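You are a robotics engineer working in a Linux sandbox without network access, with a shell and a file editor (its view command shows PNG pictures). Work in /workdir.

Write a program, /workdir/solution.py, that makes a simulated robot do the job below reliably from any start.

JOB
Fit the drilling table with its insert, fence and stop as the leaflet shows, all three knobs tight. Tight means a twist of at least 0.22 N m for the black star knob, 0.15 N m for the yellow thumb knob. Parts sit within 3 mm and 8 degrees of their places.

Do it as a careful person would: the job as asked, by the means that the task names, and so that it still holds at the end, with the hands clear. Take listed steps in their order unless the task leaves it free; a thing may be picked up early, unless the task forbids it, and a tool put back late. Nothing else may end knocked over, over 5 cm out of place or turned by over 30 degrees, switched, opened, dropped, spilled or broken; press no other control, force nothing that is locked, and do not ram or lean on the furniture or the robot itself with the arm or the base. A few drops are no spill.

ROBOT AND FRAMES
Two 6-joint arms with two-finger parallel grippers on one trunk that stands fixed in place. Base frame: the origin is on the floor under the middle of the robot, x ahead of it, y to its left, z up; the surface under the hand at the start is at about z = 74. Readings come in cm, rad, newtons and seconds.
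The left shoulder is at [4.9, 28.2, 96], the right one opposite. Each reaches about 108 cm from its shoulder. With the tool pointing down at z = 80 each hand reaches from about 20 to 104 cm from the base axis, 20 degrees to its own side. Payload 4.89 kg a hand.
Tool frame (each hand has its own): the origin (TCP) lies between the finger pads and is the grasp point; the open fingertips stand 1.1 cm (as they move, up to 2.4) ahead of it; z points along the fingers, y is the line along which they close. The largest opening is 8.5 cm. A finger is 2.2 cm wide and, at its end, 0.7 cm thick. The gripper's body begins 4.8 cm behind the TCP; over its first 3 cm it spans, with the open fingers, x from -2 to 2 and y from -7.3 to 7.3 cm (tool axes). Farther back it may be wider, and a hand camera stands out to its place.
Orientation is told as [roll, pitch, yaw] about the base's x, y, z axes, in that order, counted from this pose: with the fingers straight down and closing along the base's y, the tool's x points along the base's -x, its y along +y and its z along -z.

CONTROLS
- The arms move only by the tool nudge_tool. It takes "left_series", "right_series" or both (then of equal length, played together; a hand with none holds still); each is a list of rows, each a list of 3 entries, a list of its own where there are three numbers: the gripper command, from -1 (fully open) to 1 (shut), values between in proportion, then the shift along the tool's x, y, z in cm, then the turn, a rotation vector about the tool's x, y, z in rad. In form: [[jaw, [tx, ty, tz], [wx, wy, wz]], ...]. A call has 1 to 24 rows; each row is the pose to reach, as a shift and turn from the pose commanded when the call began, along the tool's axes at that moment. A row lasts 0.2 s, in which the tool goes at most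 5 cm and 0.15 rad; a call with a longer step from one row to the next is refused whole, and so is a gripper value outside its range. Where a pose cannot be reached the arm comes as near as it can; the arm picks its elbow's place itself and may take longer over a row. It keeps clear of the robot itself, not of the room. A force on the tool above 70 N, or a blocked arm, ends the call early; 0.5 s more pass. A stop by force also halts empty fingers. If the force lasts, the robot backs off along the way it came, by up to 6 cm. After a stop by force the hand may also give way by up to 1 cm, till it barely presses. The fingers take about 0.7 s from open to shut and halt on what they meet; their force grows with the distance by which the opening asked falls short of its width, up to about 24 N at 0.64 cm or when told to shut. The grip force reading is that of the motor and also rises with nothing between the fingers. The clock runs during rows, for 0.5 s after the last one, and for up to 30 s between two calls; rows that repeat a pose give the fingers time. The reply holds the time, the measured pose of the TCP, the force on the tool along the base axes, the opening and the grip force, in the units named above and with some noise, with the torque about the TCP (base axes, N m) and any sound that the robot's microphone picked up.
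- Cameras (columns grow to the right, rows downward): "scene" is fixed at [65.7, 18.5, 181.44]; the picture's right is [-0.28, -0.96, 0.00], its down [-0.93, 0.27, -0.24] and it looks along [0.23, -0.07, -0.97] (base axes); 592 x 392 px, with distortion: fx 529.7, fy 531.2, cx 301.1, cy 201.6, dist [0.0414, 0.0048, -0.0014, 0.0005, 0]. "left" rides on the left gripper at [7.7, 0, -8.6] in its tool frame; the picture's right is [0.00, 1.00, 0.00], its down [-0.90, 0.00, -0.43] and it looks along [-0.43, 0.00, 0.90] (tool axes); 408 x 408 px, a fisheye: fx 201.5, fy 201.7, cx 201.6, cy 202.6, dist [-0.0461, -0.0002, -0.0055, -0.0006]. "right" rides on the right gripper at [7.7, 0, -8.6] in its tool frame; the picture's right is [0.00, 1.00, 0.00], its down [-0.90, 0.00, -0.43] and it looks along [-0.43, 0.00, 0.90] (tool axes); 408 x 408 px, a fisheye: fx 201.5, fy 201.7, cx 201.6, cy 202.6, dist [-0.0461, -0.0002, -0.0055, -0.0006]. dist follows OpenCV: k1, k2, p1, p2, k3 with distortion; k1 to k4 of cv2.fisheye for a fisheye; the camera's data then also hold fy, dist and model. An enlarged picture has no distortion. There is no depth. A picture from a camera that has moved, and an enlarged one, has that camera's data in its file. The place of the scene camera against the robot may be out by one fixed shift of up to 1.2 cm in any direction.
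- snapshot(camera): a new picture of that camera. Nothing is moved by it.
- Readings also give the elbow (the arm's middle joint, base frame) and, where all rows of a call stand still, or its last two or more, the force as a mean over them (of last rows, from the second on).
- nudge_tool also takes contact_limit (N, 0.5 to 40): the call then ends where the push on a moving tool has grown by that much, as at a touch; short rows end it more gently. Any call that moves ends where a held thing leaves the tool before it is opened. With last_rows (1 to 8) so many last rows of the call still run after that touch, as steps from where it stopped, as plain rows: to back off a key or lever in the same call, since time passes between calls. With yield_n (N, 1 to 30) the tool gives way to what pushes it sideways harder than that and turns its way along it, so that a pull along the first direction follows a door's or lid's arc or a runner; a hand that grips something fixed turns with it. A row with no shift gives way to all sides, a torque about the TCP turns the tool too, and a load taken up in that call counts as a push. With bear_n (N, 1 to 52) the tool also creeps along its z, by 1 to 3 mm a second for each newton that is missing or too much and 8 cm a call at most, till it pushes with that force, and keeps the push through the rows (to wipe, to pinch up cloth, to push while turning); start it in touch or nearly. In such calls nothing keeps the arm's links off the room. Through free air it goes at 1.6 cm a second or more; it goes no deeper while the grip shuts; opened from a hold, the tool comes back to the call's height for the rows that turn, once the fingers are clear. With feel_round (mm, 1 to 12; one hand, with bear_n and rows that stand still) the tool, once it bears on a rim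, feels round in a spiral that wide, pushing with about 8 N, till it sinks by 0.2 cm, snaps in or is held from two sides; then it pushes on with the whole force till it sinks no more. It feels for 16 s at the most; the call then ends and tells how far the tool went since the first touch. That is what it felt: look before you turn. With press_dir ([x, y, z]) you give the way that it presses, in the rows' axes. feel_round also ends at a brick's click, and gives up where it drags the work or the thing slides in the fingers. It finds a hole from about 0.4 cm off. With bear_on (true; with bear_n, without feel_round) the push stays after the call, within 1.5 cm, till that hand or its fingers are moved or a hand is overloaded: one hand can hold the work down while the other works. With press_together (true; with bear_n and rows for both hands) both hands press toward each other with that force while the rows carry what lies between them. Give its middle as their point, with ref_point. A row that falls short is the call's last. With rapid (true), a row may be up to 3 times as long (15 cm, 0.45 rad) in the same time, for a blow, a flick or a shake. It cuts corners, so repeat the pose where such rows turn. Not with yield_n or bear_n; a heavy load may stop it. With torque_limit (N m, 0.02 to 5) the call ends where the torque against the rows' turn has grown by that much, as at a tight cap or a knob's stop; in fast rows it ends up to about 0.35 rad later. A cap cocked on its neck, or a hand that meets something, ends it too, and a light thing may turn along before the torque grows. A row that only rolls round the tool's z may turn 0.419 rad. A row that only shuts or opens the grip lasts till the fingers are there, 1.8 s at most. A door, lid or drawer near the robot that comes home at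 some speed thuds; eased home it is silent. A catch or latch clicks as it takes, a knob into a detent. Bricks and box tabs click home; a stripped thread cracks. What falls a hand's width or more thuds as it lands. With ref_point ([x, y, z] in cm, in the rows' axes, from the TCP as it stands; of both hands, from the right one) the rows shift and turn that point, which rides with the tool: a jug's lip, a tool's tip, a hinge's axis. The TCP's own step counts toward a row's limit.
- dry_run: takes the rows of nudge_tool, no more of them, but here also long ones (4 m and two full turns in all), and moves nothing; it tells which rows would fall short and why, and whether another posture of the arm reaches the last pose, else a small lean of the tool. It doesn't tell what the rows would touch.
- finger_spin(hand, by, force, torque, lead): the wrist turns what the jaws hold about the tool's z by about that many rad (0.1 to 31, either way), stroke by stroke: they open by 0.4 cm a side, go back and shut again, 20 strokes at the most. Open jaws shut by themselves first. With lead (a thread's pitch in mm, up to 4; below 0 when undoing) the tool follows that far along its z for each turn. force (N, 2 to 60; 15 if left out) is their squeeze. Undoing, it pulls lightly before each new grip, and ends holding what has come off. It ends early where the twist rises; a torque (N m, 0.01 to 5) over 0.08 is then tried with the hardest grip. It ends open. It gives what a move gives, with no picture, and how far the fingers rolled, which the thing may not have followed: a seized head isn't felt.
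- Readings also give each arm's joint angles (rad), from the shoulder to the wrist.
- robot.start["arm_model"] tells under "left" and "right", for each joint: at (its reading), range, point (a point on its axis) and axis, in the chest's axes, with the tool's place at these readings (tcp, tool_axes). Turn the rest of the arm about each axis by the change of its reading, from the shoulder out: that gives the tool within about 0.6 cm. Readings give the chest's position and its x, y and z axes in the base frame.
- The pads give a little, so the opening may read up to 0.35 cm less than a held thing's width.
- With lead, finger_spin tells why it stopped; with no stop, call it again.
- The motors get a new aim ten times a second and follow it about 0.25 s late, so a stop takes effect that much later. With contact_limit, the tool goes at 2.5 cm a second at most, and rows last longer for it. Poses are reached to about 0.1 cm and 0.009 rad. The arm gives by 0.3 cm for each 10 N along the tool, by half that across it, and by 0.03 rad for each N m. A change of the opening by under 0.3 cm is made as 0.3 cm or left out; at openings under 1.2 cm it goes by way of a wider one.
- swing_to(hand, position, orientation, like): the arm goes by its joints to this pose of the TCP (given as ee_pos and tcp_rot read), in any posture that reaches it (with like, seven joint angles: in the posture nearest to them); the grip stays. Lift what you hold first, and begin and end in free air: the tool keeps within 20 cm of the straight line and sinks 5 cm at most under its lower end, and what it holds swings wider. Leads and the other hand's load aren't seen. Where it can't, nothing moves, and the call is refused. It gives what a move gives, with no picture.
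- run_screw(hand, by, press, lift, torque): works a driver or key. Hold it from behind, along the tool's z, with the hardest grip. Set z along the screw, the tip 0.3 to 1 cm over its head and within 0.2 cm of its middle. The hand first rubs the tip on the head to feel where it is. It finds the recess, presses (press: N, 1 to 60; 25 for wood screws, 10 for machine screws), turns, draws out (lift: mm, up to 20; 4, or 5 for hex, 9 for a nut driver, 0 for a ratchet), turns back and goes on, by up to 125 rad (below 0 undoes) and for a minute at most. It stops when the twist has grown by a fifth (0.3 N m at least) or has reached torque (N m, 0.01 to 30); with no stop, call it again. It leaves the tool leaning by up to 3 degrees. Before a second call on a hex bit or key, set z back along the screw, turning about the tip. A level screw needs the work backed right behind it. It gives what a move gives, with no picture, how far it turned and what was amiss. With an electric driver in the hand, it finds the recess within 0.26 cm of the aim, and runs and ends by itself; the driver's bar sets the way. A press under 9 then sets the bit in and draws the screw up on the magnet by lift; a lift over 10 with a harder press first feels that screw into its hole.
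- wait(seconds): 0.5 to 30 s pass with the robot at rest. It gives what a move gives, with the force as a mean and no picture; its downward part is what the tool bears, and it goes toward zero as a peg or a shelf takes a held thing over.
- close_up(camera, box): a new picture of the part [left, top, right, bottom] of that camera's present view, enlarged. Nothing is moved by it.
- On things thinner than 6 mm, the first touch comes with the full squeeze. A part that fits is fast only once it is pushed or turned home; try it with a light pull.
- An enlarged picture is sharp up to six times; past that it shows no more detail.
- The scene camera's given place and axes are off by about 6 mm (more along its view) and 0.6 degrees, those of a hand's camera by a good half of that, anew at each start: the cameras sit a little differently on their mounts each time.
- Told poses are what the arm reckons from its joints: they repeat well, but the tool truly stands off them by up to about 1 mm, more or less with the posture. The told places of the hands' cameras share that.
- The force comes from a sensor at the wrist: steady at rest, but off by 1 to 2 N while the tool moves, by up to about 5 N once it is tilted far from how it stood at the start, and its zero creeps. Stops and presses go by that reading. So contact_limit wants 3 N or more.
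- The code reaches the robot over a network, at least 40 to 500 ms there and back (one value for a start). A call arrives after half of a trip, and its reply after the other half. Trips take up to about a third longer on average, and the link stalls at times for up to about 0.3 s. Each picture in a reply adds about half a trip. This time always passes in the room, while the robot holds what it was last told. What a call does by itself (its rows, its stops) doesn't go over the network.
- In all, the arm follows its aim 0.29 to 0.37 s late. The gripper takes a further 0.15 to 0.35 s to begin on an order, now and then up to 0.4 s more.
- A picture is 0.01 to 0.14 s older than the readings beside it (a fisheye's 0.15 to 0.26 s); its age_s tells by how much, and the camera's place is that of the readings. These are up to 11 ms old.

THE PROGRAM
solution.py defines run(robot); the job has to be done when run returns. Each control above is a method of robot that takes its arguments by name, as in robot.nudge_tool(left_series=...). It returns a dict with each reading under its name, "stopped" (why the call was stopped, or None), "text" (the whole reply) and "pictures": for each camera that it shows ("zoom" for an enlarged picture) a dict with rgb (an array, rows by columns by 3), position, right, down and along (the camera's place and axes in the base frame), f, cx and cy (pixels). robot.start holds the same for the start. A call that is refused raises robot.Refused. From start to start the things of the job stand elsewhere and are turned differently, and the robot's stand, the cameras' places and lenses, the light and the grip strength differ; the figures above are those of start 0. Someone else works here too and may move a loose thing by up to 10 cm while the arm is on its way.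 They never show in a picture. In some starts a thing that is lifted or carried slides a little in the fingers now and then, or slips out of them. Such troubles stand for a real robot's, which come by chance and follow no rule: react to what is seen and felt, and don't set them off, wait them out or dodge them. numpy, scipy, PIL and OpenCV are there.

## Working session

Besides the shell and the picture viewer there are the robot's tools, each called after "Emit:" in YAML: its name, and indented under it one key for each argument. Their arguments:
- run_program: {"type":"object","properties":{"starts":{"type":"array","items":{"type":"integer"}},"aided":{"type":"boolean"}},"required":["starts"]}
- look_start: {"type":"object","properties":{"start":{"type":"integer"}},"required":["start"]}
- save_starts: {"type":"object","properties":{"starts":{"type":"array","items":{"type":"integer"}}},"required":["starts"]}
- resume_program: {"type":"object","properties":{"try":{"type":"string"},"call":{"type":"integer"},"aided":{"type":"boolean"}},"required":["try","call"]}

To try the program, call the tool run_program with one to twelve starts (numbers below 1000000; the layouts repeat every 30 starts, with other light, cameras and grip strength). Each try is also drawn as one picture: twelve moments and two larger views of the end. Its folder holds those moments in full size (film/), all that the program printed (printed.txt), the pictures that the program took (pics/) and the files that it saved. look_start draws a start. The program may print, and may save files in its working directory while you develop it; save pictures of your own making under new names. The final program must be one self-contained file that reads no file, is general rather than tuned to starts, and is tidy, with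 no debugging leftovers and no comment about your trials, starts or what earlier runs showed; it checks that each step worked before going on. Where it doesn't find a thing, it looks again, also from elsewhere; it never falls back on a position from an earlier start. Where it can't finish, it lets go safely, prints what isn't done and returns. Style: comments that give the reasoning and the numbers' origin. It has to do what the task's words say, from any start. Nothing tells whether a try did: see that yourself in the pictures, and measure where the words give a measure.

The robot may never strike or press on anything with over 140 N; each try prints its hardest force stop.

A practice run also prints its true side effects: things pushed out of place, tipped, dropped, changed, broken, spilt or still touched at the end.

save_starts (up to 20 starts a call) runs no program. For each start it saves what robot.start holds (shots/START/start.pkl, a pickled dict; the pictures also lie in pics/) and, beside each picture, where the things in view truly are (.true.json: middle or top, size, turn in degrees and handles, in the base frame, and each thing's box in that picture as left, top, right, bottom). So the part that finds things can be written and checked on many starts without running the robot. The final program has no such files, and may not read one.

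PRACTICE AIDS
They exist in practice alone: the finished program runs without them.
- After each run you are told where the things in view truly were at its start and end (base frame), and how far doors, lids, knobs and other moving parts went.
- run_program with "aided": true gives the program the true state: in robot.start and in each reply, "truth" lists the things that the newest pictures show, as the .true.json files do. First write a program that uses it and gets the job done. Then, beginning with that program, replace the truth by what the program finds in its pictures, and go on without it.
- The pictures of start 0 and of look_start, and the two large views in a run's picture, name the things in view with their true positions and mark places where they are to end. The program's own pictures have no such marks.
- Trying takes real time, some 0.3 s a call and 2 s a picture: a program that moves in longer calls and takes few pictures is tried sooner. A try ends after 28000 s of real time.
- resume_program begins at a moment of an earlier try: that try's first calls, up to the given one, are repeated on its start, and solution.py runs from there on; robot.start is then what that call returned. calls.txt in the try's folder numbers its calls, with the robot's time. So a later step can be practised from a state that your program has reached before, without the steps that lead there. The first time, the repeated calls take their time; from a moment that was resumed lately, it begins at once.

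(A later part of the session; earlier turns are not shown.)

```bash
cd /workdir && head -30 runs/035_start71/log.txt; cat src/c_vision.py
```

```text
    right t=2.3 [ 52.   -47.99 101.99] F [ 0.2  0.6 -0.2] gap 8.51  
    left t=5.5 [54.19 10.09 97.86] F [0.5 0.8 0.4] gap 8.51  
grey left [-0.02963781  0.03944778  5.092916  ]
    left t=8.4 [ 51.97  48.   101.99] F [ 0.  -0.4  0.3] gap 8.51  
    right t=12.6 [ 54.1  -10.    97.88] F [ 0.2 -0.1  0. ] gap 8.51  
grey right [-0.06491351  0.00826383  4.9573765 ]
    right t=15.5 [ 51.99 -48.07 102.07] F [ 0.3  0.4 -0.7] gap 8.51  
grey scene [-0.03330636  0.02835822  5.18791   ]
      find table [84.88  7.96 76.5 ] yaw -0.011 tilt 0.000 worth 0.92
survey table [84.88  7.96 76.5 ] yaw -0.011 tilt 0.000
      find fence [91.37 41.48 74.9 ] yaw 0.013 tilt 0.000 worth 0.78
      find fence [91.35 41.97 74.9 ] yaw 0.011 tilt 0.000 worth 0.84
      find fence [ 63.83 -51.73  74.9 ] yaw -1.650 tilt 0.000 worth 0.60
      find fence [ 84.25 -64.82  74.9 ] yaw -1.433 tilt 0.000 worth 0.46
      find fence [110.19 -63.91  74.9 ] yaw -1.456 tilt 0.000 worth 0.40
      find fence [ 87.85 -64.64  74.9 ] yaw -1.614 tilt 0.000 worth 0.46
survey fence [91.35 41.97 74.9 ] yaw 0.011 tilt 0.000
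      find stop [87.21 48.58 74.9 ] yaw 0.021 tilt 0.000 worth 0.89
survey stop [87.21 48.58 74.9 ] yaw 0.021 tilt 0.000
      find insert [86.02 34.86 74.9 ] yaw 0.009 tilt 0.000 worth 0.79
      find insert [86.02 34.85 74.9 ] yaw 0.010 tilt 0.000 worth 0.80
      find insert [80.59  8.28 74.9 ] yaw -0.007 tilt 0.000 worth 0.79
      find insert [80.61  8.27 74.9 ] yaw -0.001 tilt 0.000 worth 0.98
survey insert [80.61  8.27 74.9 ] yaw -0.001 tilt 0.000
      find thumb knob [ 94.86 -31.44  74.9 ] yaw 0.536 tilt 0.000 worth 0.91
survey thumb knob [ 94.86 -31.44  74.9 ] yaw 0.536 tilt 0.000
      find star knob [ 94.81 -20.11  74.9 ] yaw 0.530 tilt 0.000 worth 0.94
survey star knob [ 94.81 -20.11  74.9 ] yaw 0.530 tilt 0.000
      find star knob [ 88.97 -25.59  74.9 ] yaw 0.524 tilt 0.000 worth 0.95
survey star knob [ 88.97 -25.59  74.9 ] yaw 0.524 tilt 0.000


# ----------------------------------------------------------------------------------- vision

def log_colour(rgb):
    """Redness, yellowness and brightness as logarithms, so that shade hardly changes a hue."""
    c = np.log(np.asarray(rgb, np.float32) + 8)
    return np.stack([c[..., 0] - c[..., 1], c[..., 1] - c[..., 2], c[..., 1]], -1)


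# Colours are taken against the grey bench as the same camera sees it. Lit faces read (red,
# yellow): table 0.1, 0.05; insert 0.3, 0.3; fence 0.45, 0.3; stop 0.7, 0.25; thumb knob 0.1, 0.45;
# the blue boards -0.15, -0.15. Shaded faces read up to twice that. A hand's camera sees things lit
# from the front: there a black knob is only 0.3 to 1.3 darker than the bench, shadows up to 0.4.
COLOURS = {
    'pale': lambda r, y, v, lit: (v > 0.1 - 0.3 * lit) & (r > -0.02) & (r < 0.25),
    'brown': lambda r, y, v, lit: (r > 0.17) & (r < 0.6) & (y > 0.6 * r),
    'wood': lambda r, y, v, lit: (r > 0.16) & (r < 0.9) & (y > 0.35 * r),
    'red': lambda r, y, v, lit: (r > 0.42) & (y < 0.55 * r),
    'yellow': lambda r, y, v, lit: (y > 0.22) & (r < 0.5 * y),
    'blue': lambda r, y, v, lit: (r + y < -0.17) & (r < -0.06),
    'black': lambda r, y, v, lit: (np.clip(2.5 * (0.25 * lit - 0.35 - v), 0, 1)
                                   * (abs(r) < 0.14) * (y < 0.06) * (r + y > -0.25)),
    'steel': lambda r, y, v, lit: (v > -0.7) & (abs(r) < 0.16) & (abs(y) < 0.2),
}
WOODS = {'brown', 'wood', 'red'}               # in shade, these can be taken for one another


class Camera:
    """What is learnt about a camera: how it truly sits on its mount, and its tint."""

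    def __init__(self, name):
        self.name, self.mount, self.grey = name, np.eye(4), np.zeros(3)


class View:
    """An enlarged (pinhole) picture; for a hand's camera, with the tool's pose and opening."""

    def __init__(self, picture, camera, tool=None, gap=None):
        self.camera, self.tool, self.gap = camera, tool, gap
        axes = np.array([picture['right'], picture['down'], picture['along']]).T
        self.told = pose(picture['position'], Rotation.from_matrix(axes).as_matrix())
        self.f, self.centre = picture['f'], np.array([picture['cx'], picture['cy']])
        self.image = cv2.GaussianBlur(picture['rgb'].astype(np.float32), (0, 0), 0.8)
        self.size, self.masks = np.array(self.image.shape[1::-1]), {}

    @property
    def frame(self):
        return self.told @ self.camera.mount

    def project(self, points):
        q = apply(inverse(self.frame), points)
        return self.f * q[..., :2] / np.maximum(q[..., 2:], 1e-3) + self.centre

    def on_plane(self, pixels, z):
        """Where the sight lines through the pixels meet the height z."""
        frame = self.frame
        rays = np.insert((np.asarray(pixels) - self.centre) / self.f, 2, 1, axis=-1) @ frame[:3, :3].T
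        return frame[:3, 3] + rays * (z - frame[2, 3]) / np.minimum(rays[..., 2:], -1e-3)

    def scale(self, point):
        """Pixels to the cm at a point."""
        return self.f / max(apply(inverse(self.frame), point)[2], 1.0)

    def mask(self, colour):
        if colour not in self.masks:
            tints = np.moveaxis(log_colour(self.image) - self.camera.grey, -1, 0)
            self.masks[colour] = np.float32(COLOURS[colour](*tints, self.tool is not None))
        return self.masks[colour]

    def tint_at(self, points):
        x, y = self.project(points[self.shows(points)]).round().astype(int).T
        return log_colour(self.image[y, x])

    def shows(self, points, others=(), margin=0.08):
        """Which points are in the picture, hidden neither by the gripper nor by others."""
        pixels, eye = self.project(points), self.frame[:3, 3]
        seen = ((pixels > 3) & (pixels < self.size - 4)).all(1)
        for shape, T in others:
            seen &= ~shape.hides(apply(inverse(T), points), apply(inverse(T), eye), -margin)
        if self.tool is not None:
            local, eye = apply(inverse(self.tool), points), apply(inverse(self.tool), eye)
            for box in gripper_boxes(self.gap)[:-2]:
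                seen &= ~behind_box(local, eye, *box, -margin)
        return seen

    def edges_of(self, shape, T, others=(), anywhere=False):
        """The model's edge points in view: in space, in the picture, and their normals there."""
        points, directions = shape.seen_from(apply(inverse(T), self.frame[:3, 3]))
        points, ahead = apply(T, points), apply(T, points + 0.01 * directions)
        seen = self.shows(points, others) | anywhere
        pixels = self.project(points[seen])
        along = unit(self.project(ahead[seen]) - pixels)
        return points[seen], pixels, along[:, ::-1] * (1, -1)

    def nearest_edges(self, pixels, normals, reach):
        """How far along each normal the likeliest edge lies, and whether there is one."""
        steps = np.arange(-reach - 0.5, reach + 0.51, 0.5)
        probes = pixels[:, None] + steps[:, None] * normals[:, None]
        aside = normals[:, None, ::-1] * (1, -1)
        profile = sum(cv2.remap(self.image, (probes + k * aside).astype(np.float32), None,
                                cv2.INTER_CUBIC, borderMode=cv2.BORDER_REPLICATE)
                      for k in (-1.5, 0, 1.5)) / 3
        slope, steps = norm(profile[:, 2:] - profile[:, :-2], axis=2), steps[1:-1]
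        before, here, after = slope[:, :-2], slope[:, 1:-1], slope[:, 2:]
        # Grain makes slopes up to about 3 grey levels a pixel; above 25 an edge is beyond doubt.
        peaks = np.where((here >= before) & (here >= after) & (here > 4), np.minimum(here, 25), 0)
        best = (peaks * np.exp(-(steps[1:-1] / reach) ** 2)).argmax(1)
        a, b, c, peak = (m[np.arange(len(best)), best] for m in (before, here, after, peaks))
        return steps[1:-1][best] + 0.25 * (a - c) / np.minimum(a - 2 * b + c, -1e-6), peak > 0


# How far a fit may stray from its first guess: x, y, z, then the turns about these axes.
LEVEL = (1, 1, 1e-3, 1e-4, 1e-4, 0.3)          # upright, at a known height
UPRIGHT = (1, 1, 1, 1e-4, 1e-4, 0.3)
FREE = (1, 1, 1, 0.3, 0.3, 0.3)
FOUND = 0.74                                   # true fits match 0.8 to 1, false ones up to 0.7
MOUNT_DOUBT = (0.4, 0.4, 0.6, 0.007, 0.007, 0.007)      # as the cameras' data sheet gives it


def refine(shape, T, views, doubt=LEVEL, reach=0.3, others=(), axes=np.eye(3), calibrate=False):
    """Move the pose until the model's edges lie on the pictures' (robust least squares, with a
    search that narrows from reach cm to two pixels). The doubt counts along the given axes. With
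    calibrate, the camera's mount is solved for too. Returns the pose and the share of the edges
    in view that were matched."""
    frames = block_diag(axes, axes, np.eye(6))
    stiffness = frames / np.r_[doubt, MOUNT_DOUBT if calibrate else [1e-6] * 6] ** 2 @ frames.T
    if not shape.period:
        stiffness[3:6, 3:6] += 1e8 * np.outer(T[:3, 2], T[:3, 2])
    moved, camera, matched = np.zeros(12), views[0].camera, []
    for share in (1, 1, 0.6, 0.6, 0.35, 0.2, 0.1, 0.1):
        normal, gradient, matched = stiffness.copy(), -stiffness @ moved, []
        pivot = apply(T, shape.middle)
        for view in views:
            points, pixels, normals = view.edges_of(shape, T, others)
            if len(points) < 4:
                continue
            scale = view.scale(pivot)
            span = max(2.5, share * reach * scale, 0.05 * scale)
            offsets, found = view.nearest_edges(pixels, normals, span)
            matched.append(found & (abs(offsets) < 0.8 + 0.025 * scale))
            q = apply(inverse(view.frame), points)
            in_camera = view.f / q[:, 2:] * np.c_[normals, -(normals * q[:, :2]).sum(1) / q[:, 2]]
            in_base = in_camera @ view.frame[:3, :3].T
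            J = np.c_[in_base, np.cross(points - pivot, in_base), -in_camera, -np.cross(q, in_camera)]
            # Neighbouring points err together, so each counts as no better than two pixels.
            weights = found / (1 + (offsets / (0.3 * span)) ** 2) / 2.0 ** 2
            normal += J.T @ (weights[:, None] * J)
            gradient += J.T @ (weights * offsets)
        step = np.linalg.solve(normal, gradient)
        moved += step
        T = pose(pivot + step[:3], turn(step[3:6])) @ pose(-pivot) @ T
        if calibrate:
            camera.mount = camera.mount @ pose(step[6:9], turn(step[9:]))
    matched = np.concatenate(matched) if matched else []
    return T, np.sum(matched) / max(len(matched), 30)


def colour_share(shape, T, view, others=()):
    """The share of the thing's outline in the picture that has its colour."""
    core = apply(T, shape.core)
    x, y = view.project(core[view.shows(core, others)]).round().astype(int).T
    return view.mask(shape.colour)[y, x].sum() / max(len(x), 8)


class Matcher:
    """Coarse search for a shape in a view, shrunk so that the shape is about 70 pixels across."""

    BINS = 8

    def __init__(self, shape, view, near):
        self.shape, self.view = shape, view
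        self.shrink = min(1.0, 35 / (view.scale(near) * min(shape.radius, 8)))
        small = cv2.resize(view.image, None, fx=self.shrink, fy=self.shrink, interpolation=cv2.INTER_AREA)
        dx, dy = (cv2.Sobel(small, cv2.CV_32F, k, 1 - k, scale=1 / 8) for k in (1, 0))
        whole = np.sqrt((dx ** 2 + dy ** 2).sum(2))
        self.layers = []
        for a in np.arange(self.BINS) * np.pi / self.BINS:
            slope = norm(dx * np.cos(a) + dy * np.sin(a), axis=2)
            edge = np.minimum(whole / 12, 1) * (slope / (whole + 1e-3)) ** 4
            self.layers.append(cv2.GaussianBlur(edge.astype(np.float32), (0, 0), 0.9))
        self.layers.append(cv2.resize(view.mask(shape.colour), small.shape[1::-1], interpolation=cv2.INTER_AREA))

    def bins(self, normals):
        return np.round(np.arctan2(normals[:, 1], normals[:, 0]) / np.pi * self.BINS).astype(int) % self.BINS

    def slide(self, T, reach, others=()):
        """The best score of the pose moved level by up to reach cm, and that moved pose."""
        shape, view = self.shape, self.view
        _, pixels, normals = view.edges_of(shape, T, others)
        core = apply(T, shape.core)
        core = view.project(core[view.shows(core, others)])
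        if len(pixels) < 15 or len(core) < 4:
            return 0.0, T
        every = 1 + len(pixels) // 120
        pixels, normals = pixels[::every], normals[::every]
        middle = apply(T, shape.middle)
        n = int(reach * view.scale(middle) * self.shrink) + 1
        scores = []
        for spots, layers in ((pixels, self.bins(normals)), (core, [self.BINS] * len(core))):
            scores.append(sum(cv2.getRectSubPix(self.layers[k], (2 * n + 1,) * 2, tuple(spot))
                              for spot, k in zip((spots + 0.5) * self.shrink - 0.5, layers)) / len(spots))
        score = scores[0] * (0.3 + scores[1])
        best = np.array(np.unravel_index(score.argmax(), score.shape))[::-1]
        there = view.on_plane(view.project(middle) + (best - n) / self.shrink, middle[2])
        return score.max(), shifted(T, there - middle)


def search(shape, view, guesses, reach, others=(), doubt=LEVEL, axes=np.eye(3)):
    """The best pose within reach of any of the guesses, and its worth from 0 to 1."""
    matcher = Matcher(shape, view, guesses[0][:3, 3])
    ranked = sorted((matcher.slide(T, reach, others) for T in guesses), key=lambda r: -r[0])
    results = []
    for _, T in ranked[:3]:
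        T = matcher.slide(T, 0.3 * reach, others)[1]     # the perspective has changed with the place
        T, matched = refine(shape, T, [view], doubt, 0.12 * min(shape.radius, 6), others, axes)
        results.append((T, matched * min(1.0, 0.4 + 1.5 * colour_share(shape, T, view, others))))
    return max(results, key=lambda r: r[1])


def turned_about(shape, T, spread=np.pi):
    """The pose turned about the upright through the shape's middle, by up to spread each way."""
    if not shape.period:
        return [T]
    spread = min(spread, shape.period / 2 if tilt_of(T) < 0.1 else np.pi)
    step = 0.07 if shape.large else 0.17
    middle = apply(T, shape.middle)
    angles = np.linspace(-spread, spread, 2 * int(np.ceil(spread / step)) + 1)
    return [flat(*middle, a) @ pose(-middle) @ T for a in angles]


def alike(shape, others):
    return [(s, T) for s, T in others + [(RULER, T) for s, T in others if s is TABLE]
            if s.colour == shape.colour or {s.colour, shape.colour} <= WOODS]


def likely_places(shape, view, z, allowed, others, count):
    """Places at height z, best first with their promise, where the view has a patch of the shape's
    colour and size, or a washer's ring. Left out: where allowed says no, and things of like colour."""
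    middle = view.on_plane(view.size / 2, z)
    across = shape.radius * view.scale(middle)
    grid = np.dstack(np.meshgrid(*map(np.arange, view.size)))
    bench, grid = view.on_plane(grid[::2, ::2], BENCH_Z), view.on_plane(grid, z)
    free = view.shows(bench.reshape(-1, 3), alike(shape, others), 0.25).reshape(bench.shape[:2])
    free = cv2.resize(free.astype(np.uint8), tuple(view.size))
    if shape is WASHER:
        matcher = Matcher(shape, view, middle)
        _, pixels, normals = view.edges_of(shape, pose(middle), anywhere=True)
        density = sum(cv2.getRectSubPix(matcher.layers[k], matcher.layers[k].shape[::-1], tuple(spot))
                      for spot, k in zip(pixels * matcher.shrink - 0.5, matcher.bins(normals)))
        density = cv2.resize(density / len(pixels), tuple(view.size)) * free
    else:
        mask = cv2.morphologyEx(view.mask(shape.colour) * free, cv2.MORPH_CLOSE,
                                np.ones((int(0.5 * across) + 1,) * 2))   # fills a knob's cap
        density = cv2.GaussianBlur(mask, (0, 0), 0.3 * across) - cv2.blur(mask, (int(2.5 * across),) * 2)
    density = np.float32(density * allowed(grid))
    places = []
    while len(places) < count and density.max() > 0.1:
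        y, x = np.unravel_index(density.argmax(), density.shape)
        places.append((density[y, x], grid[y, x]))
        cv2.circle(density, (int(x), int(y)), int(0.7 * across) + 1, 0, -1)
    return places


def is_another(shape, T, others):
    """Whether what was found is mostly some other thing of like colour, such as its twin."""
    core = apply(T, shape.core)
    return any(np.mean(s.distance(apply(inverse(P), core)) < 0.15) > 0.35 for s, P in alike(shape, others))


def find(shape, views, allowed, others, rest):
    """The pose of a thing anywhere in these views, at the height and tilt of rest, or None."""
    middle = apply(rest, shape.middle)
    places = [(promise, place, view) for view in views
              for promise, place in likely_places(shape, view, middle[2], allowed, others, 6)]
    best, best_worth = None, FOUND
    for _, place, view in sorted(places, key=lambda p: -p[0])[:10]:
        T, worth = search(shape, view, turned_about(shape, shifted(rest, place - middle)), 0.5 * shape.radius, others)
        log('      find', shape.name, fmt(T), 'worth %.2f' % worth)
        if worth > best_worth and allowed(apply(T, shape.middle)) and not is_another(shape, T, others):
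            best, best_worth = T, worth
        if best_worth > 0.86:
            break
    return best


def crossing(views, points):
    """The point nearest to the sight lines from each view to its point."""
    across = [np.eye(3) - np.outer(*[unit(p - view.frame[:3, 3])] * 2) for view, p in zip(views, points)]
    return np.linalg.solve(sum(across) + 1e-3 * np.eye(3),
                           sum(A @ p for A, p in zip(across, points)) + 1e-3 * np.mean(points, axis=0))


def can_rest(shape, T, others):
    """Not if the pose floats, or reaches well into the bench or another thing. The margins allow for
    things that only the scene camera has placed."""
    points = apply(T, shape.points[::4])
    gap = min([points[:, 2].min() - BENCH_Z] + [s.distance(apply(inverse(P), points)).min() for s, P in others
                                                if norm((P - T)[:3, 3]) < s.radius + shape.radius + 6])
    return -0.8 < gap < 1.3


def ways_up(shape):
    """Rotations in eighths of a half turn, which take in the ways that the parts come to rest: flat
    on a face, or on two edges at 63 to 69 degrees. A large thing is at most propped on something."""
    tilts, headings = (np.arange(4) * 0.11, 90) if shape.large else (np.arange(9) * np.pi / 8, 24)
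    for tilt in tilts:
        count = 1 if np.sin(tilt) < 0.01 else 8 if np.sin(tilt) < 0.5 else 16
        spins = turns(max(1, round(count * shape.period / (2 * np.pi)))) * shape.period / (2 * np.pi)
        for spin, heading in product(spins, turns(headings)):
            yield Rotation.from_euler('ZYZ', (heading, tilt, spin)).as_matrix()


def find_tumbled(shape, views, middle, others):
    """The pose of a thing near middle that may lie any way up, and its worth. Turns from all over
    are tried in one view; the best are varied ever less, and placed by all views together."""
    matchers, random = [Matcher(shape, view, middle) for view in views], np.random.default_rng(0)
    reach = 0.4 * shape.radius + 0.5

    def varied(T, spread):
        rotation = turn(random.normal(0, spread * min(1.0, 4 / shape.radius), 3))
        return pose(apply(T, shape.middle), rotation @ T[:3, :3]) @ pose(-shape.middle)

    def sighted(T):
        scores, poses = zip(*(matcher.slide(T, reach, others) for matcher in matchers))
        there = crossing(views, [apply(P, shape.middle) for P in poses])
        T = shifted(T, there - apply(T, shape.middle))
        return sum(scores) * (1 if can_rest(shape, T, others) else 0.5), T

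    def polished(T):
        for narrowed in (0.5, 0.2):
            T, matched = refine(shape, T, views, FREE, narrowed, others)
        colour = np.mean([colour_share(shape, T, view, others) for view in views])
        possible = can_rest(shape, T, others) and not is_another(shape, T, others)
        return matched * min(1.0, 0.4 + 1.5 * colour) * possible, T

    def best(count, scored):
        return [T for _, T in sorted(scored, key=lambda s: -s[0])[:count]]

    guesses = [pose(middle, R) @ pose(-shape.middle) for R in ways_up(shape)]
    guesses = best(10, map(sighted, best(120, (matchers[0].slide(T, reach) for T in guesses))))
    for spread in (0.15, 0.07):
        guesses = best(6, map(sighted, guesses + [varied(T, spread) for T in guesses * 8]))
    worth, T = max(map(polished, guesses), key=lambda fit: fit[0])
    for _ in range(40):                          # tilted another way, a thing can have much the same outline
        if 0.45 < worth < 0.86:
            worth, T = max((worth, T), polished(varied(T, 0.3)), key=lambda fit: fit[0])
    return T, worth


def find_boards(view, allowed, others):
    """The boards that the parts come on. Their edges hardly stand out from the bench, so each is
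    first taken as the rectangle round a large blue patch."""
    count, labels = cv2.connectedComponents(view.mask(BOARD.colour).astype(np.uint8))
    for label in range(1, count):
        points = view.on_plane(np.argwhere(labels == label)[:, ::-1], BENCH_Z + BOARD_THICKNESS)
        if len(points) > 200 and allowed(points.mean(0)):
            middle, sides, degrees = cv2.minAreaRect(points[:, :2].astype(np.float32))
            if max(sides) > 22 and min(sides) > 8:
                yaw = wrap(np.radians(degrees + 90 * (sides[0] > sides[1])), np.pi)
                yield refine(BOARD, flat(*middle, points[0, 2], yaw), [view], LEVEL, 1.5, others)[0]
```

```bash
cd /workdir && sed -n 270,405p src/f_job.py
```

```text
                    if worth > 0.83:
                        break
            if best is not None:
                self.update(part, best)
                part.lost = False
                if tilt_of(best) > 0.45:         # good enough to stand it up by
                    self.measured[part] = self.hand_for(part.middle)
                return
        raise Failed('the %s was not found again' % shape.name)

    def locate(self, part, hand=None):
        """Measure a part with the given hand, or else the nearer one; returns that hand."""
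        for _ in range(3):
            if part.lost:
                self.seek(part)
            chosen = self.use(hand) if hand else self.hand_for(part.middle)
            if self.measured.get(part) is chosen or self.measure(chosen, part):
                return chosen
            part.lost = True
        raise Failed('the %s cannot be made out' % part.shape.name)


class Handling(Bench):
    """Picks parts up and puts them down."""

    def can_grip(self, hand, part, grip, lean, room):
        G = grip.tool(part.pose, lean)
        return (abs(tool_yaw(G)) < MOST_YAW and G[2, 2] < -0.38 and grip not in part.failed_grips
                and self.clearance(shifted(G, grip.spare * way_up(G)), grip.opening, part) > room and hand.reaches(G))

    def fitting_grip(self, hand, part):
        """The grip and lean that need the least turning, are clear of other things and in reach."""
        fit = FITS[part.shape]
        ways = [(grip, lean) for grip in FITTING_GRIPS[part.shape] for lean in np.arange(0, fit.lean + 0.01, 0.1)]
        ways.sort(key=lambda way: abs(wrap(tool_yaw(way[0].tool(part.pose, 0)) - fit.yaw)) + 2 * way[1])
        if tilt_of(part.pose) < 0.45:
            for room in (0.25, 0.1):
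                for grip, lean in ways:
                    if self.can_grip(hand, part, grip, lean, room):
                        return grip, lean
        return None

    def rescue_grip(self, hand, part):
        """A grip and lean, and how the part is then to rest: upright if the hand can lean far enough
        about the closing line (1.15 rad away from its camera, 0.7 towards it), else a quarter turn
        nearer to that, else merely elsewhere."""
        ways = []
        for (rank, grip), lean in product(enumerate(RESCUE_GRIPS[part.shape]), np.arange(-3.1, 3.15, 0.1)):
            G = grip.tool(part.pose, lean)
            first, roll = np.arctan2(-G[2, 0], -G[2, 2]), np.arcsin(np.clip(G[2, 1], -1, 1))
            for angle in turns(4):
                last, rest = wrap(lean - angle), DOWN @ turn((0, angle, 0)) @ grip.frame[:3, :3].T
                if -1.15 < min(first, last) and max(first, last) < 0.7 and abs(roll) < 0.8:
                    strain = first ** 2 + last ** 2 + 4 * roll ** 2 + 0.05 * abs(tool_yaw(G))
                    ways.append((4 * (1 - rest[2, 2]) + strain + 0.01 * rank, grip, lean, rest))
        for room, (cost, grip, lean, rest) in product((0.25, 0.05), sorted(ways, key=lambda way: way[0])):
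            if self.can_grip(hand, part, grip, lean, room):
                log('rescue', part.shape.name, 'cost %.2f lean %.2f' % (cost, lean), RESCUE_GRIPS[part.shape].index(grip), 'to tilt %.2f' % tilt_of(rest))
                return grip, lean, rest
        return None

    def drag(self, hand, part):
        """Bear on a part that cannot be gripped with the shut fingertips, and drag it 4 cm to where it
        has most room."""
        points, ways = part.extremes, []
        top = points[points[:, 2] > points[:, 2].max() - 0.25].mean(0) + fingertip_reach(SHUT) * UP
        for angle in turns(16):
            ahead = turn((0, 0, angle))[:, 0]
            if on_bench(part.middle + 9 * ahead):
                room = sum(min(self.room_round(points + way * ahead, part), 4) for way in (1, 2, 3, 4))
                ways += [(room - 0.5 * ahead[0] - lead, tool_pose(top + lead * ahead, yaw), 4 * ahead)
                         for lead in (0, 0.7) for yaw in (0, 0.8, -0.8, 1.6, -1.6)]
        for _, T, way in sorted(ways, key=lambda way: -way[0]):
            if all(self.clearance(P, SHUT, part) > 0.1 and hand.reaches(P) for P in (T, shifted(T, way))):
                break
        else:
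            raise Failed('there is no way to get at the %s' % part.shape.name)
        log('drag', part.shape.name, np.round(T[:3, 3], 1), np.round(way, 1))
        self.measured.clear()
        part.lost, part.failed_grips = True, []
        hand.grip(SHUT)
        self.travel(hand, shifted(T, UP))
        if hand.feel_to(shifted(T, -0.7 * UP)):
            hand.go(shifted(hand.aim, way), step=0.3, bear_n=5)
        hand.rise(6)

    def pick(self, hand, part, grip, lean):
        """Grip a located part and lift it a little."""
        shape, G = part.shape, grip.tool(part.pose, lean)
        log('pick', shape.name, 'yaw %.2f lean %.2f tilt %.2f' % (tool_yaw(G), lean, tilt_of(G) - np.pi))
        self.measured.clear()
        up, tip = way_up(G), apply(G, (0, 0, fingertip_reach(grip.opening)))
        near = norm(part.extremes - tip, axis=1) < 7
        above = ((part.extremes[near] - tip) @ up).max() + 0.8 + 1.1 * abs(G[:3, 0] @ up)    # 1.1: a pad's corner
        hand.grip(grip.opening)
        self.travel(hand, shifted(G, above * up))
        T, matched = refine(shape, part.pose, [hand.look(part.middle, shape.radius + 0.7)], LEVEL, 0.3, self.others(part))
        log('  pregrasp matched %.2f' % matched)
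        if matched < 0.5:
            raise Retry('the %s has moved' % shape.name)
        self.update(part, T)
        G = grip.tool(T, lean)
        hand.settle_at(shifted(G, above * up), 0.06)
        part.failed_grips.append(grip)
        if hand.feel_to(G) and shape is WASHER:  # lying flat, it is only caught by tips that brush the ground
            hand.press_down(3)
        short = (hand.tool - G)[:3, 3] @ up
        log('  down to', '%.2f' % short)
        if short > grip.spare + 0.15:
            raise Retry('the fingers met something above the %s' % shape.name)
        hand.grip(SHUT)
        if abs(hand.gap - grip.width) > 0.45:
            raise Retry('the fingers closed to %.1f cm on the %s' % (hand.gap, shape.name))
        part.failed_grips.clear()
        hand.load, hand.held, hand.width = part, inverse(hand.tool) @ T, hand.gap
        hand.rise(1.5, still=3)
        self.check_hold(hand)

    def check_hold(self, hand):
        """Look how the load sits in the fingers now: it can slide and swing between the pads."""
        part, axes = hand.load, hand.tool[:3, :3]
        shape, before = part.shape, hand.held
        view, others = hand.look(part.middle, shape.radius + 1.2), self.others(part)
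        # One picture tells depth poorly, so the part is taken not to have slid unless it shows.
        T, matched = refine(shape, part.pose, [view], (0.3, 0.1, 0.003, 0.003, 0.003, 0.03), 0.25, others, axes)
        pivot, loose = pose((0, 0, fingertip_reach(hand.gap) - 1)), (0.5, 0.2, 0.5, 0.1, 0.2, 0.1)

        def slipped(slide, swing=0.0):
            return hand.tool @ pivot @ pose((0, 0, slide), turn((0, swing, 0))) @ inverse(pivot) @ before

        swung = [slipped(*way) for way in product((0, 0.4, 0.8, 1.2), np.linspace(-0.4, 0.4, 17 if shape.large else 7))]
        guesses = [T, slipped(0.4), slipped(0.8), slipped(1.2), search(shape, view, swung, 1.2, others, loose, axes)[0]]
        # Seen face on, a swing can look like a slide; the slide is the likelier.
        slid, better = max((refine(shape, P, [view], loose, 0.15, others, axes) for P in guesses),
                           key=lambda fit: fit[1] - 0.4 * tilt_of(inverse(T) @ fit[0]))
        change = inverse(T) @ slid
```

```bash
cd /workdir && cat src/a_base.py src/b_shapes.py
```

```text
"""Fit the drilling table as its leaflet shows.

Order of the leaflet: insert, fence, two washers, two star knobs, stop, thumb knob.

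An upright hand cannot reach the table's studs where the table stands, so the table is drawn
nearer first and slid back at the end. Every thing is found by fitting a model of its edges to
enlarged pictures: roughly with the scene camera, then finely with the camera of the hand that
handles it, and once more in the fingers just before it is fitted.

Lengths are in cm, angles in rad, poses are 4 x 4 matrices in the base frame.
"""
from collections import namedtuple
from functools import lru_cache
from itertools import product

import cv2
import numpy as np
from scipy.linalg import block_diag
from scipy.spatial.transform import Rotation


# ------------------------------------------------------------------------------------ poses

def pose(position=(0, 0, 0), rotation=None):
    T = np.eye(4)
    T[:3, 3] = position
    if rotation is not None:
        T[:3, :3] = rotation
    return T


def turn(vector):
    return Rotation.from_rotvec(vector).as_matrix()


def rotvec(rotation):
    return Rotation.from_matrix(rotation).as_rotvec()


def flat(x, y, z, yaw=0.0):
    """The pose of an upright thing."""
    return pose((x, y, z), turn((0, 0, yaw)))


def apply(T, points):
    return np.asarray(points, float) @ T[:3, :3].T + T[:3, 3]


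def shifted(T, by):
    return pose(T[:3, 3] + by, T[:3, :3])


def yaw_of(T):
    return np.arctan2(T[1, 0] - T[0, 1], T[0, 0] + T[1, 1])


def tilt_of(T):
    return np.arccos(np.clip(T[2, 2], -1, 1))


def wrap(angle, period=2 * np.pi):
    return (angle + period / 2) % period - period / 2


def turns(count, first=0.0):
    return first + np.arange(count) * 2 * np.pi / count


def unit(v):
    return v / np.maximum(np.linalg.norm(v, axis=-1, keepdims=True), 1e-9)


inverse, norm = np.linalg.inv, np.linalg.norm
UP = np.array([0.0, 0.0, 1.0])


# ----------------------------------------------------------------------------------- models
# All sizes were measured by fitting these same models to close pictures from many sides. A
# thing's x points away from the robot and its y to the left when it stands as in the leaflet.

BENCH_Z = 74.0
TABLE_THICKNESS, BOARD_THICKNESS, RISER_HEIGHT = 2.5, 0.9, 0.8
TABLE_HALF_DEPTH, TABLE_HALF_WIDTH = 9.5, 13.5
POCKET_X, POCKET_HALF, NOTCH_HALF_WIDTH, NOTCH_END = -4.0, 2.56, 1.21, 4.11
STUD_X, STUD_Y, STUD_HEIGHT = 6.5, 10.0, 3.0
INSERT_HEIGHT = 1.4
FENCE_HEIGHT, FOOT_HEIGHT, HOLE_X = 4.2, 1.5, 3.4
PIN_Y, PIN_HEIGHT = 3.5, 6.4                  # the fence's own stud, called the pin here
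STOP_HEIGHT, TAB_UNDERSIDE = 5.2, 4.0          # the tab rests on the wall, the block hangs free
WASHER_HEIGHT = 0.3
RULER_BOX = (0.6, -12.5, -0.1), (2.0, 12.5, 0)


def line(a, b, step):
    """Points and directions along an edge, short of its rounded corners."""
    a, b = np.array(a, float), np.array(b, float)
    n = int(np.clip(norm(b - a) / step, 3, 30))
    along = 0.06 + 0.88 * (np.arange(n) + 0.5) / n
    return a + along[:, None] * (b - a), np.tile(unit(b - a), (n, 1))


def outline(corners, z, step):
    return [line((*a, z), (*b, z), step) for a, b in zip(corners, corners[1:] + corners[:1])]


def ring(x, y, z, radius, n, lobe=0.0):
    """A circle, or with lobe the six-lobed rim of a knob (one lobe on the x axis)."""
    def at(a):
        r = radius + lobe * np.cos(6 * a)
        return np.c_[x + r * np.cos(a), y + r * np.sin(a), np.full(n, z)]
    a = np.arange(n) * 2 * np.pi / n
    return at(a), unit(at(a + 1e-3) - at(a - 1e-3))


def box_edges(low, high, step):
    corners = [(low[0], low[1]), (high[0], low[1]), (high[0], high[1]), (low[0], high[1])]
    return (outline(corners, low[2], step) + outline(corners, high[2], step)
            + [line((*c, low[2]), (*c, high[2]), step) for c in corners])


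def behind_box(points, eye, low, high, margin=0.03):
    ray = eye - points
    ray = np.where(abs(ray) < 1e-9, 1e-9, ray)
    a, b = (np.add(low, margin) - points) / ray, (np.subtract(high, margin) - points) / ray
    enter, leave = np.minimum(a, b).max(1), np.maximum(a, b).min(1)
    return (enter < leave) & (leave > 0) & (enter < 1)


def behind_post(points, eye, x, y, radius, z0, z1, margin=0.03):
    ray = eye - points
    ray = np.where(abs(ray) < 1e-9, 1e-9, ray)
    a, b = (z0 + margin - points[:, 2]) / ray[:, 2], (z1 - margin - points[:, 2]) / ray[:, 2]
    enter, leave = np.maximum(np.minimum(a, b), 0), np.minimum(np.maximum(a, b), 1)
    start, across = points[:, :2] - (x, y), ray[:, :2]
    nearest = np.clip(-(start * across).sum(1) / (across ** 2).sum(1), enter, leave)
    return (enter < leave) & (norm(start + nearest[:, None] * across, axis=1) < radius - margin)


def box_distance(points, low, high):
    beyond = np.maximum(low - points, points - high)
    return norm(np.maximum(beyond, 0), axis=1) + np.minimum(beyond.max(1), 0)


class Shape:
    """Edges to look for, and the solids (boxes, upright cylinders) that hide what is behind."""

    def __init__(self, name, edges, colour, boxes=(), posts=(), flanks=(), period=2 * np.pi):
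        self.name, self.colour, self.period = name, colour, period
        self.boxes, self.posts, self.flanks = boxes, posts, flanks
        self.points = np.vstack([e[0] for e in edges])
        self.directions = np.vstack([e[1] for e in edges])
        self.extremes = np.vstack([self.points] + [(x, y, top) for x, y, _, _, top in posts])
        low, high = self.points.min(0), self.points.max(0)
        self.middle, self.radius = (low + high) / 2, norm(high - low) / 2
        self.large = self.radius > 8
        # Points inside the solids: in a picture they must have the thing's colour.
        share = np.random.default_rng(0).uniform(0.12, 0.88, (40, 3))
        circle = np.c_[np.cos(np.arange(24) * 2.4), np.sin(np.arange(24) * 2.4)]
        self.core = np.vstack(
            [a + share * np.subtract(b, a) for a, b in boxes]
            + [np.c_[(x, y) + 0.7 * r * circle, z0 + share[:24, 2] * (z1 - z0)]
               for x, y, r, z0, z1 in posts if r > 0.5])

    def hides(self, points, eye, margin=0.03):
        hidden = np.zeros(len(points), bool)
        for box in self.boxes:
            hidden |= behind_box(points, eye, *box, margin)
        for post in self.posts:
            hidden |= behind_post(points, eye, *post, margin)
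        return hidden

    def distance(self, points):
        """From points in the shape's frame to its solids; below zero inside."""
        gaps = [box_distance(points, *box) for box in self.boxes]
        for x, y, radius, z0, z1 in self.posts:
            polar = np.c_[norm(points[:, :2] - (x, y), axis=1), points[:, 2]]
            gaps.append(box_distance(polar, (-radius, z0), (radius, z1)))
        return np.min(gaps, axis=0)

    def seen_from(self, eye):
        """Edge points and directions in view from eye, with the outlines of round flanks."""
        edges = [(self.points, self.directions)]
        for radius, z0, z1 in self.flanks:
            bearing = np.arctan2(eye[1], eye[0])
            grazing = np.arccos(min(1.0, radius / max(norm(eye[:2]), 1e-6)))
            for a in (bearing + grazing, bearing - grazing):
                foot = (radius * np.cos(a), radius * np.sin(a))
                edges.append(line((*foot, z0), (*foot, z1), 0.15))
        points, directions = (np.vstack([e[k] for e in edges]) for k in (0, 1))
        seen = ~self.hides(points, eye)
        return points[seen], directions[seen]


def make_table():
    p, n, e = POCKET_HALF, NOTCH_HALF_WIDTH, NOTCH_END
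    half = [(-p, -p), (-p, -n), (-e, -n), (-e, n), (-p, n), (-p, p)]
    pocket = [(POCKET_X + s * x, s * y) for s in (1, -1) for x, y in half]
    d, w = TABLE_HALF_DEPTH, TABLE_HALF_WIDTH
    edges = (outline([(-d, -w), (d, -w), (d, w), (-d, w)], 0, 0.5)
             + outline(pocket, 0, 0.35)
             + box_edges(*RULER_BOX, 1.2)[4:8])
    # Overlapping slabs round the pocket and its notches, and the pocket's floor.
    slabs = ([((-d, d), y) for y in ((-w, -p), (p, w))]
             + [(x, (-w, w)) for x in ((-d, POCKET_X - e), (POCKET_X + e, d))]
             + list(product(((-d, POCKET_X - p), (POCKET_X + p, d)), ((-w, -n), (n, w)))))
    boxes = [((x[0], y[0], -TABLE_THICKNESS), (x[1], y[1], 0)) for x, y in slabs]
    boxes.append(((-d, -w, -TABLE_THICKNESS), (d, w, -INSERT_HEIGHT)))
    return Shape('table', edges, 'pale', boxes, [(STUD_X, y, 0.4, 0, STUD_HEIGHT) for y in (STUD_Y, -STUD_Y)])


def make_fence():
    wall = (-0.88, -12.5, 0), (0.88, 12.5, FENCE_HEIGHT)
    foot = (0, -12.5, 0), (5.4, 12.5, FOOT_HEIGHT)
    edges = (box_edges(*wall, 0.4) + box_edges((0.88, -12.5, 0), foot[1], 0.5)
             + [ring(HOLE_X, y, FOOT_HEIGHT, 0.46, 20) for y in (STUD_Y, -STUD_Y)])
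    return Shape('fence', edges, 'wood', boxes=[wall, foot],
                 posts=[(0, PIN_Y, 0.3, FENCE_HEIGHT, PIN_HEIGHT)])


def make_stop():
    """Its origin is on the axis of its hole, level with the underside of its block."""
    block = (-3.35, -1.69, 0), (-0.93, 1.69, STOP_HEIGHT)
    tab = (-1.5, -1.69, TAB_UNDERSIDE), (1.08, 1.69, STOP_HEIGHT)
    edges = (box_edges(*block, 0.3) + box_edges((-0.93, -1.69, TAB_UNDERSIDE), tab[1], 0.3)
             + [ring(0, 0, STOP_HEIGHT, 0.367, 28)])
    return Shape('stop', edges, 'red', boxes=[block, tab])


def make_knob(name, colour, radius, lobe, height, neck, hub, cap, bevel):
    edges = [ring(0, 0, height - bevel, radius, 72, lobe), ring(0, 0, neck + bevel, radius, 72, lobe),
             ring(0, 0, 0, hub, 36), ring(0, 0, height, cap, 36)]
    knob = Shape(name, edges, colour, flanks=[(hub, 0, neck)], period=np.pi / 3,
                 posts=[(0, 0, hub, 0, neck), (0, 0, radius - lobe / 2, neck + bevel, height - bevel)])
    knob.height, knob.neck = height, neck
    return knob


INSERT_BOX = (-2.49, -2.49, 0), (2.49, 2.49, INSERT_HEIGHT - 0.03)
TABLE, FENCE, STOP = make_table(), make_fence(), make_stop()
INSERT = Shape('insert', box_edges(*INSERT_BOX, 0.25), 'brown', boxes=[INSERT_BOX], period=np.pi / 2)
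WASHER = Shape('washer', [ring(0, 0, WASHER_HEIGHT, 1.2, 60), ring(0, 0, 0, 1.2, 30),
                          ring(0, 0, WASHER_HEIGHT, 0.44, 30)],
               'steel', posts=[(0, 0, 1.2, 0, WASHER_HEIGHT)], period=0)
STAR = make_knob('star knob', 'black', 1.91, 0.138, 4.1, 2.83, 0.82, 0.835, 0.05)
THUMB = make_knob('thumb knob', 'yellow', 1.355, 0.095, 2.8, 1.59, 0.72, 0.6, 0.0)
BOARD = Shape('board', outline([(-8, -14), (8, -14), (8, 14), (-8, 14)], 0, 0.5), 'blue',
              boxes=[((-8, -14, -BOARD_THICKNESS), (8, 14, 0))], period=np.pi)
RULER = Shape('ruler', box_edges(*RULER_BOX, 2), 'yellow', boxes=[RULER_BOX])      # on the table
RISER_BOX = (-2, -0.4, -RISER_HEIGHT), (2, 0.4, 0)        # the rib that a washer comes on
RISER = Shape('riser', box_edges(*RISER_BOX, 0.5), 'pale', boxes=[RISER_BOX], period=np.pi)


def fingertip_reach(gap):
    """How far the fingertips stand ahead of the TCP: they swing on links 5.75 cm long, from
    1.1 cm when open to 2.4 cm when shut."""
    return np.sqrt(5.75 ** 2 - (gap / 2 - 0.56) ** 2) - 3.31


def gripper_boxes(gap):
    """The hand in its tool frame, as seen and as felt on the pocket's walls: on each side the tip,
    the pad's holder and the linkage; then the body, the wrist, and last the camera."""
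    boxes, tip = [], fingertip_reach(gap)
    for half_width, thickness, front, back in ((1.1, 0.7, tip, tip - 0.6), (1.15, 1.4, tip - 0.6, tip - 3.9),
                                               (2.0, 3.1, tip - 3.9, -7.8)):
        for side in (1, -1):
            y = sorted((side * gap / 2, side * (gap / 2 + thickness)))
            boxes.append(((-half_width, y[0], back), (half_width, y[1], front)))
    return boxes + [((-2, -4, -7.8), (2, 4, -4.8)), ((-4.2, -4.5, -19), (4.2, 4.5, -7.5)),
                    ((-7, -7, -33), (7, 7, -19)), ((4, -3, -13), (10.5, 3, -7.2))]


@lru_cache
def gripper_points(gap):
    return np.vstack([edge[0] for box in gripper_boxes(gap) for edge in box_edges(*box, 0.7)])
```

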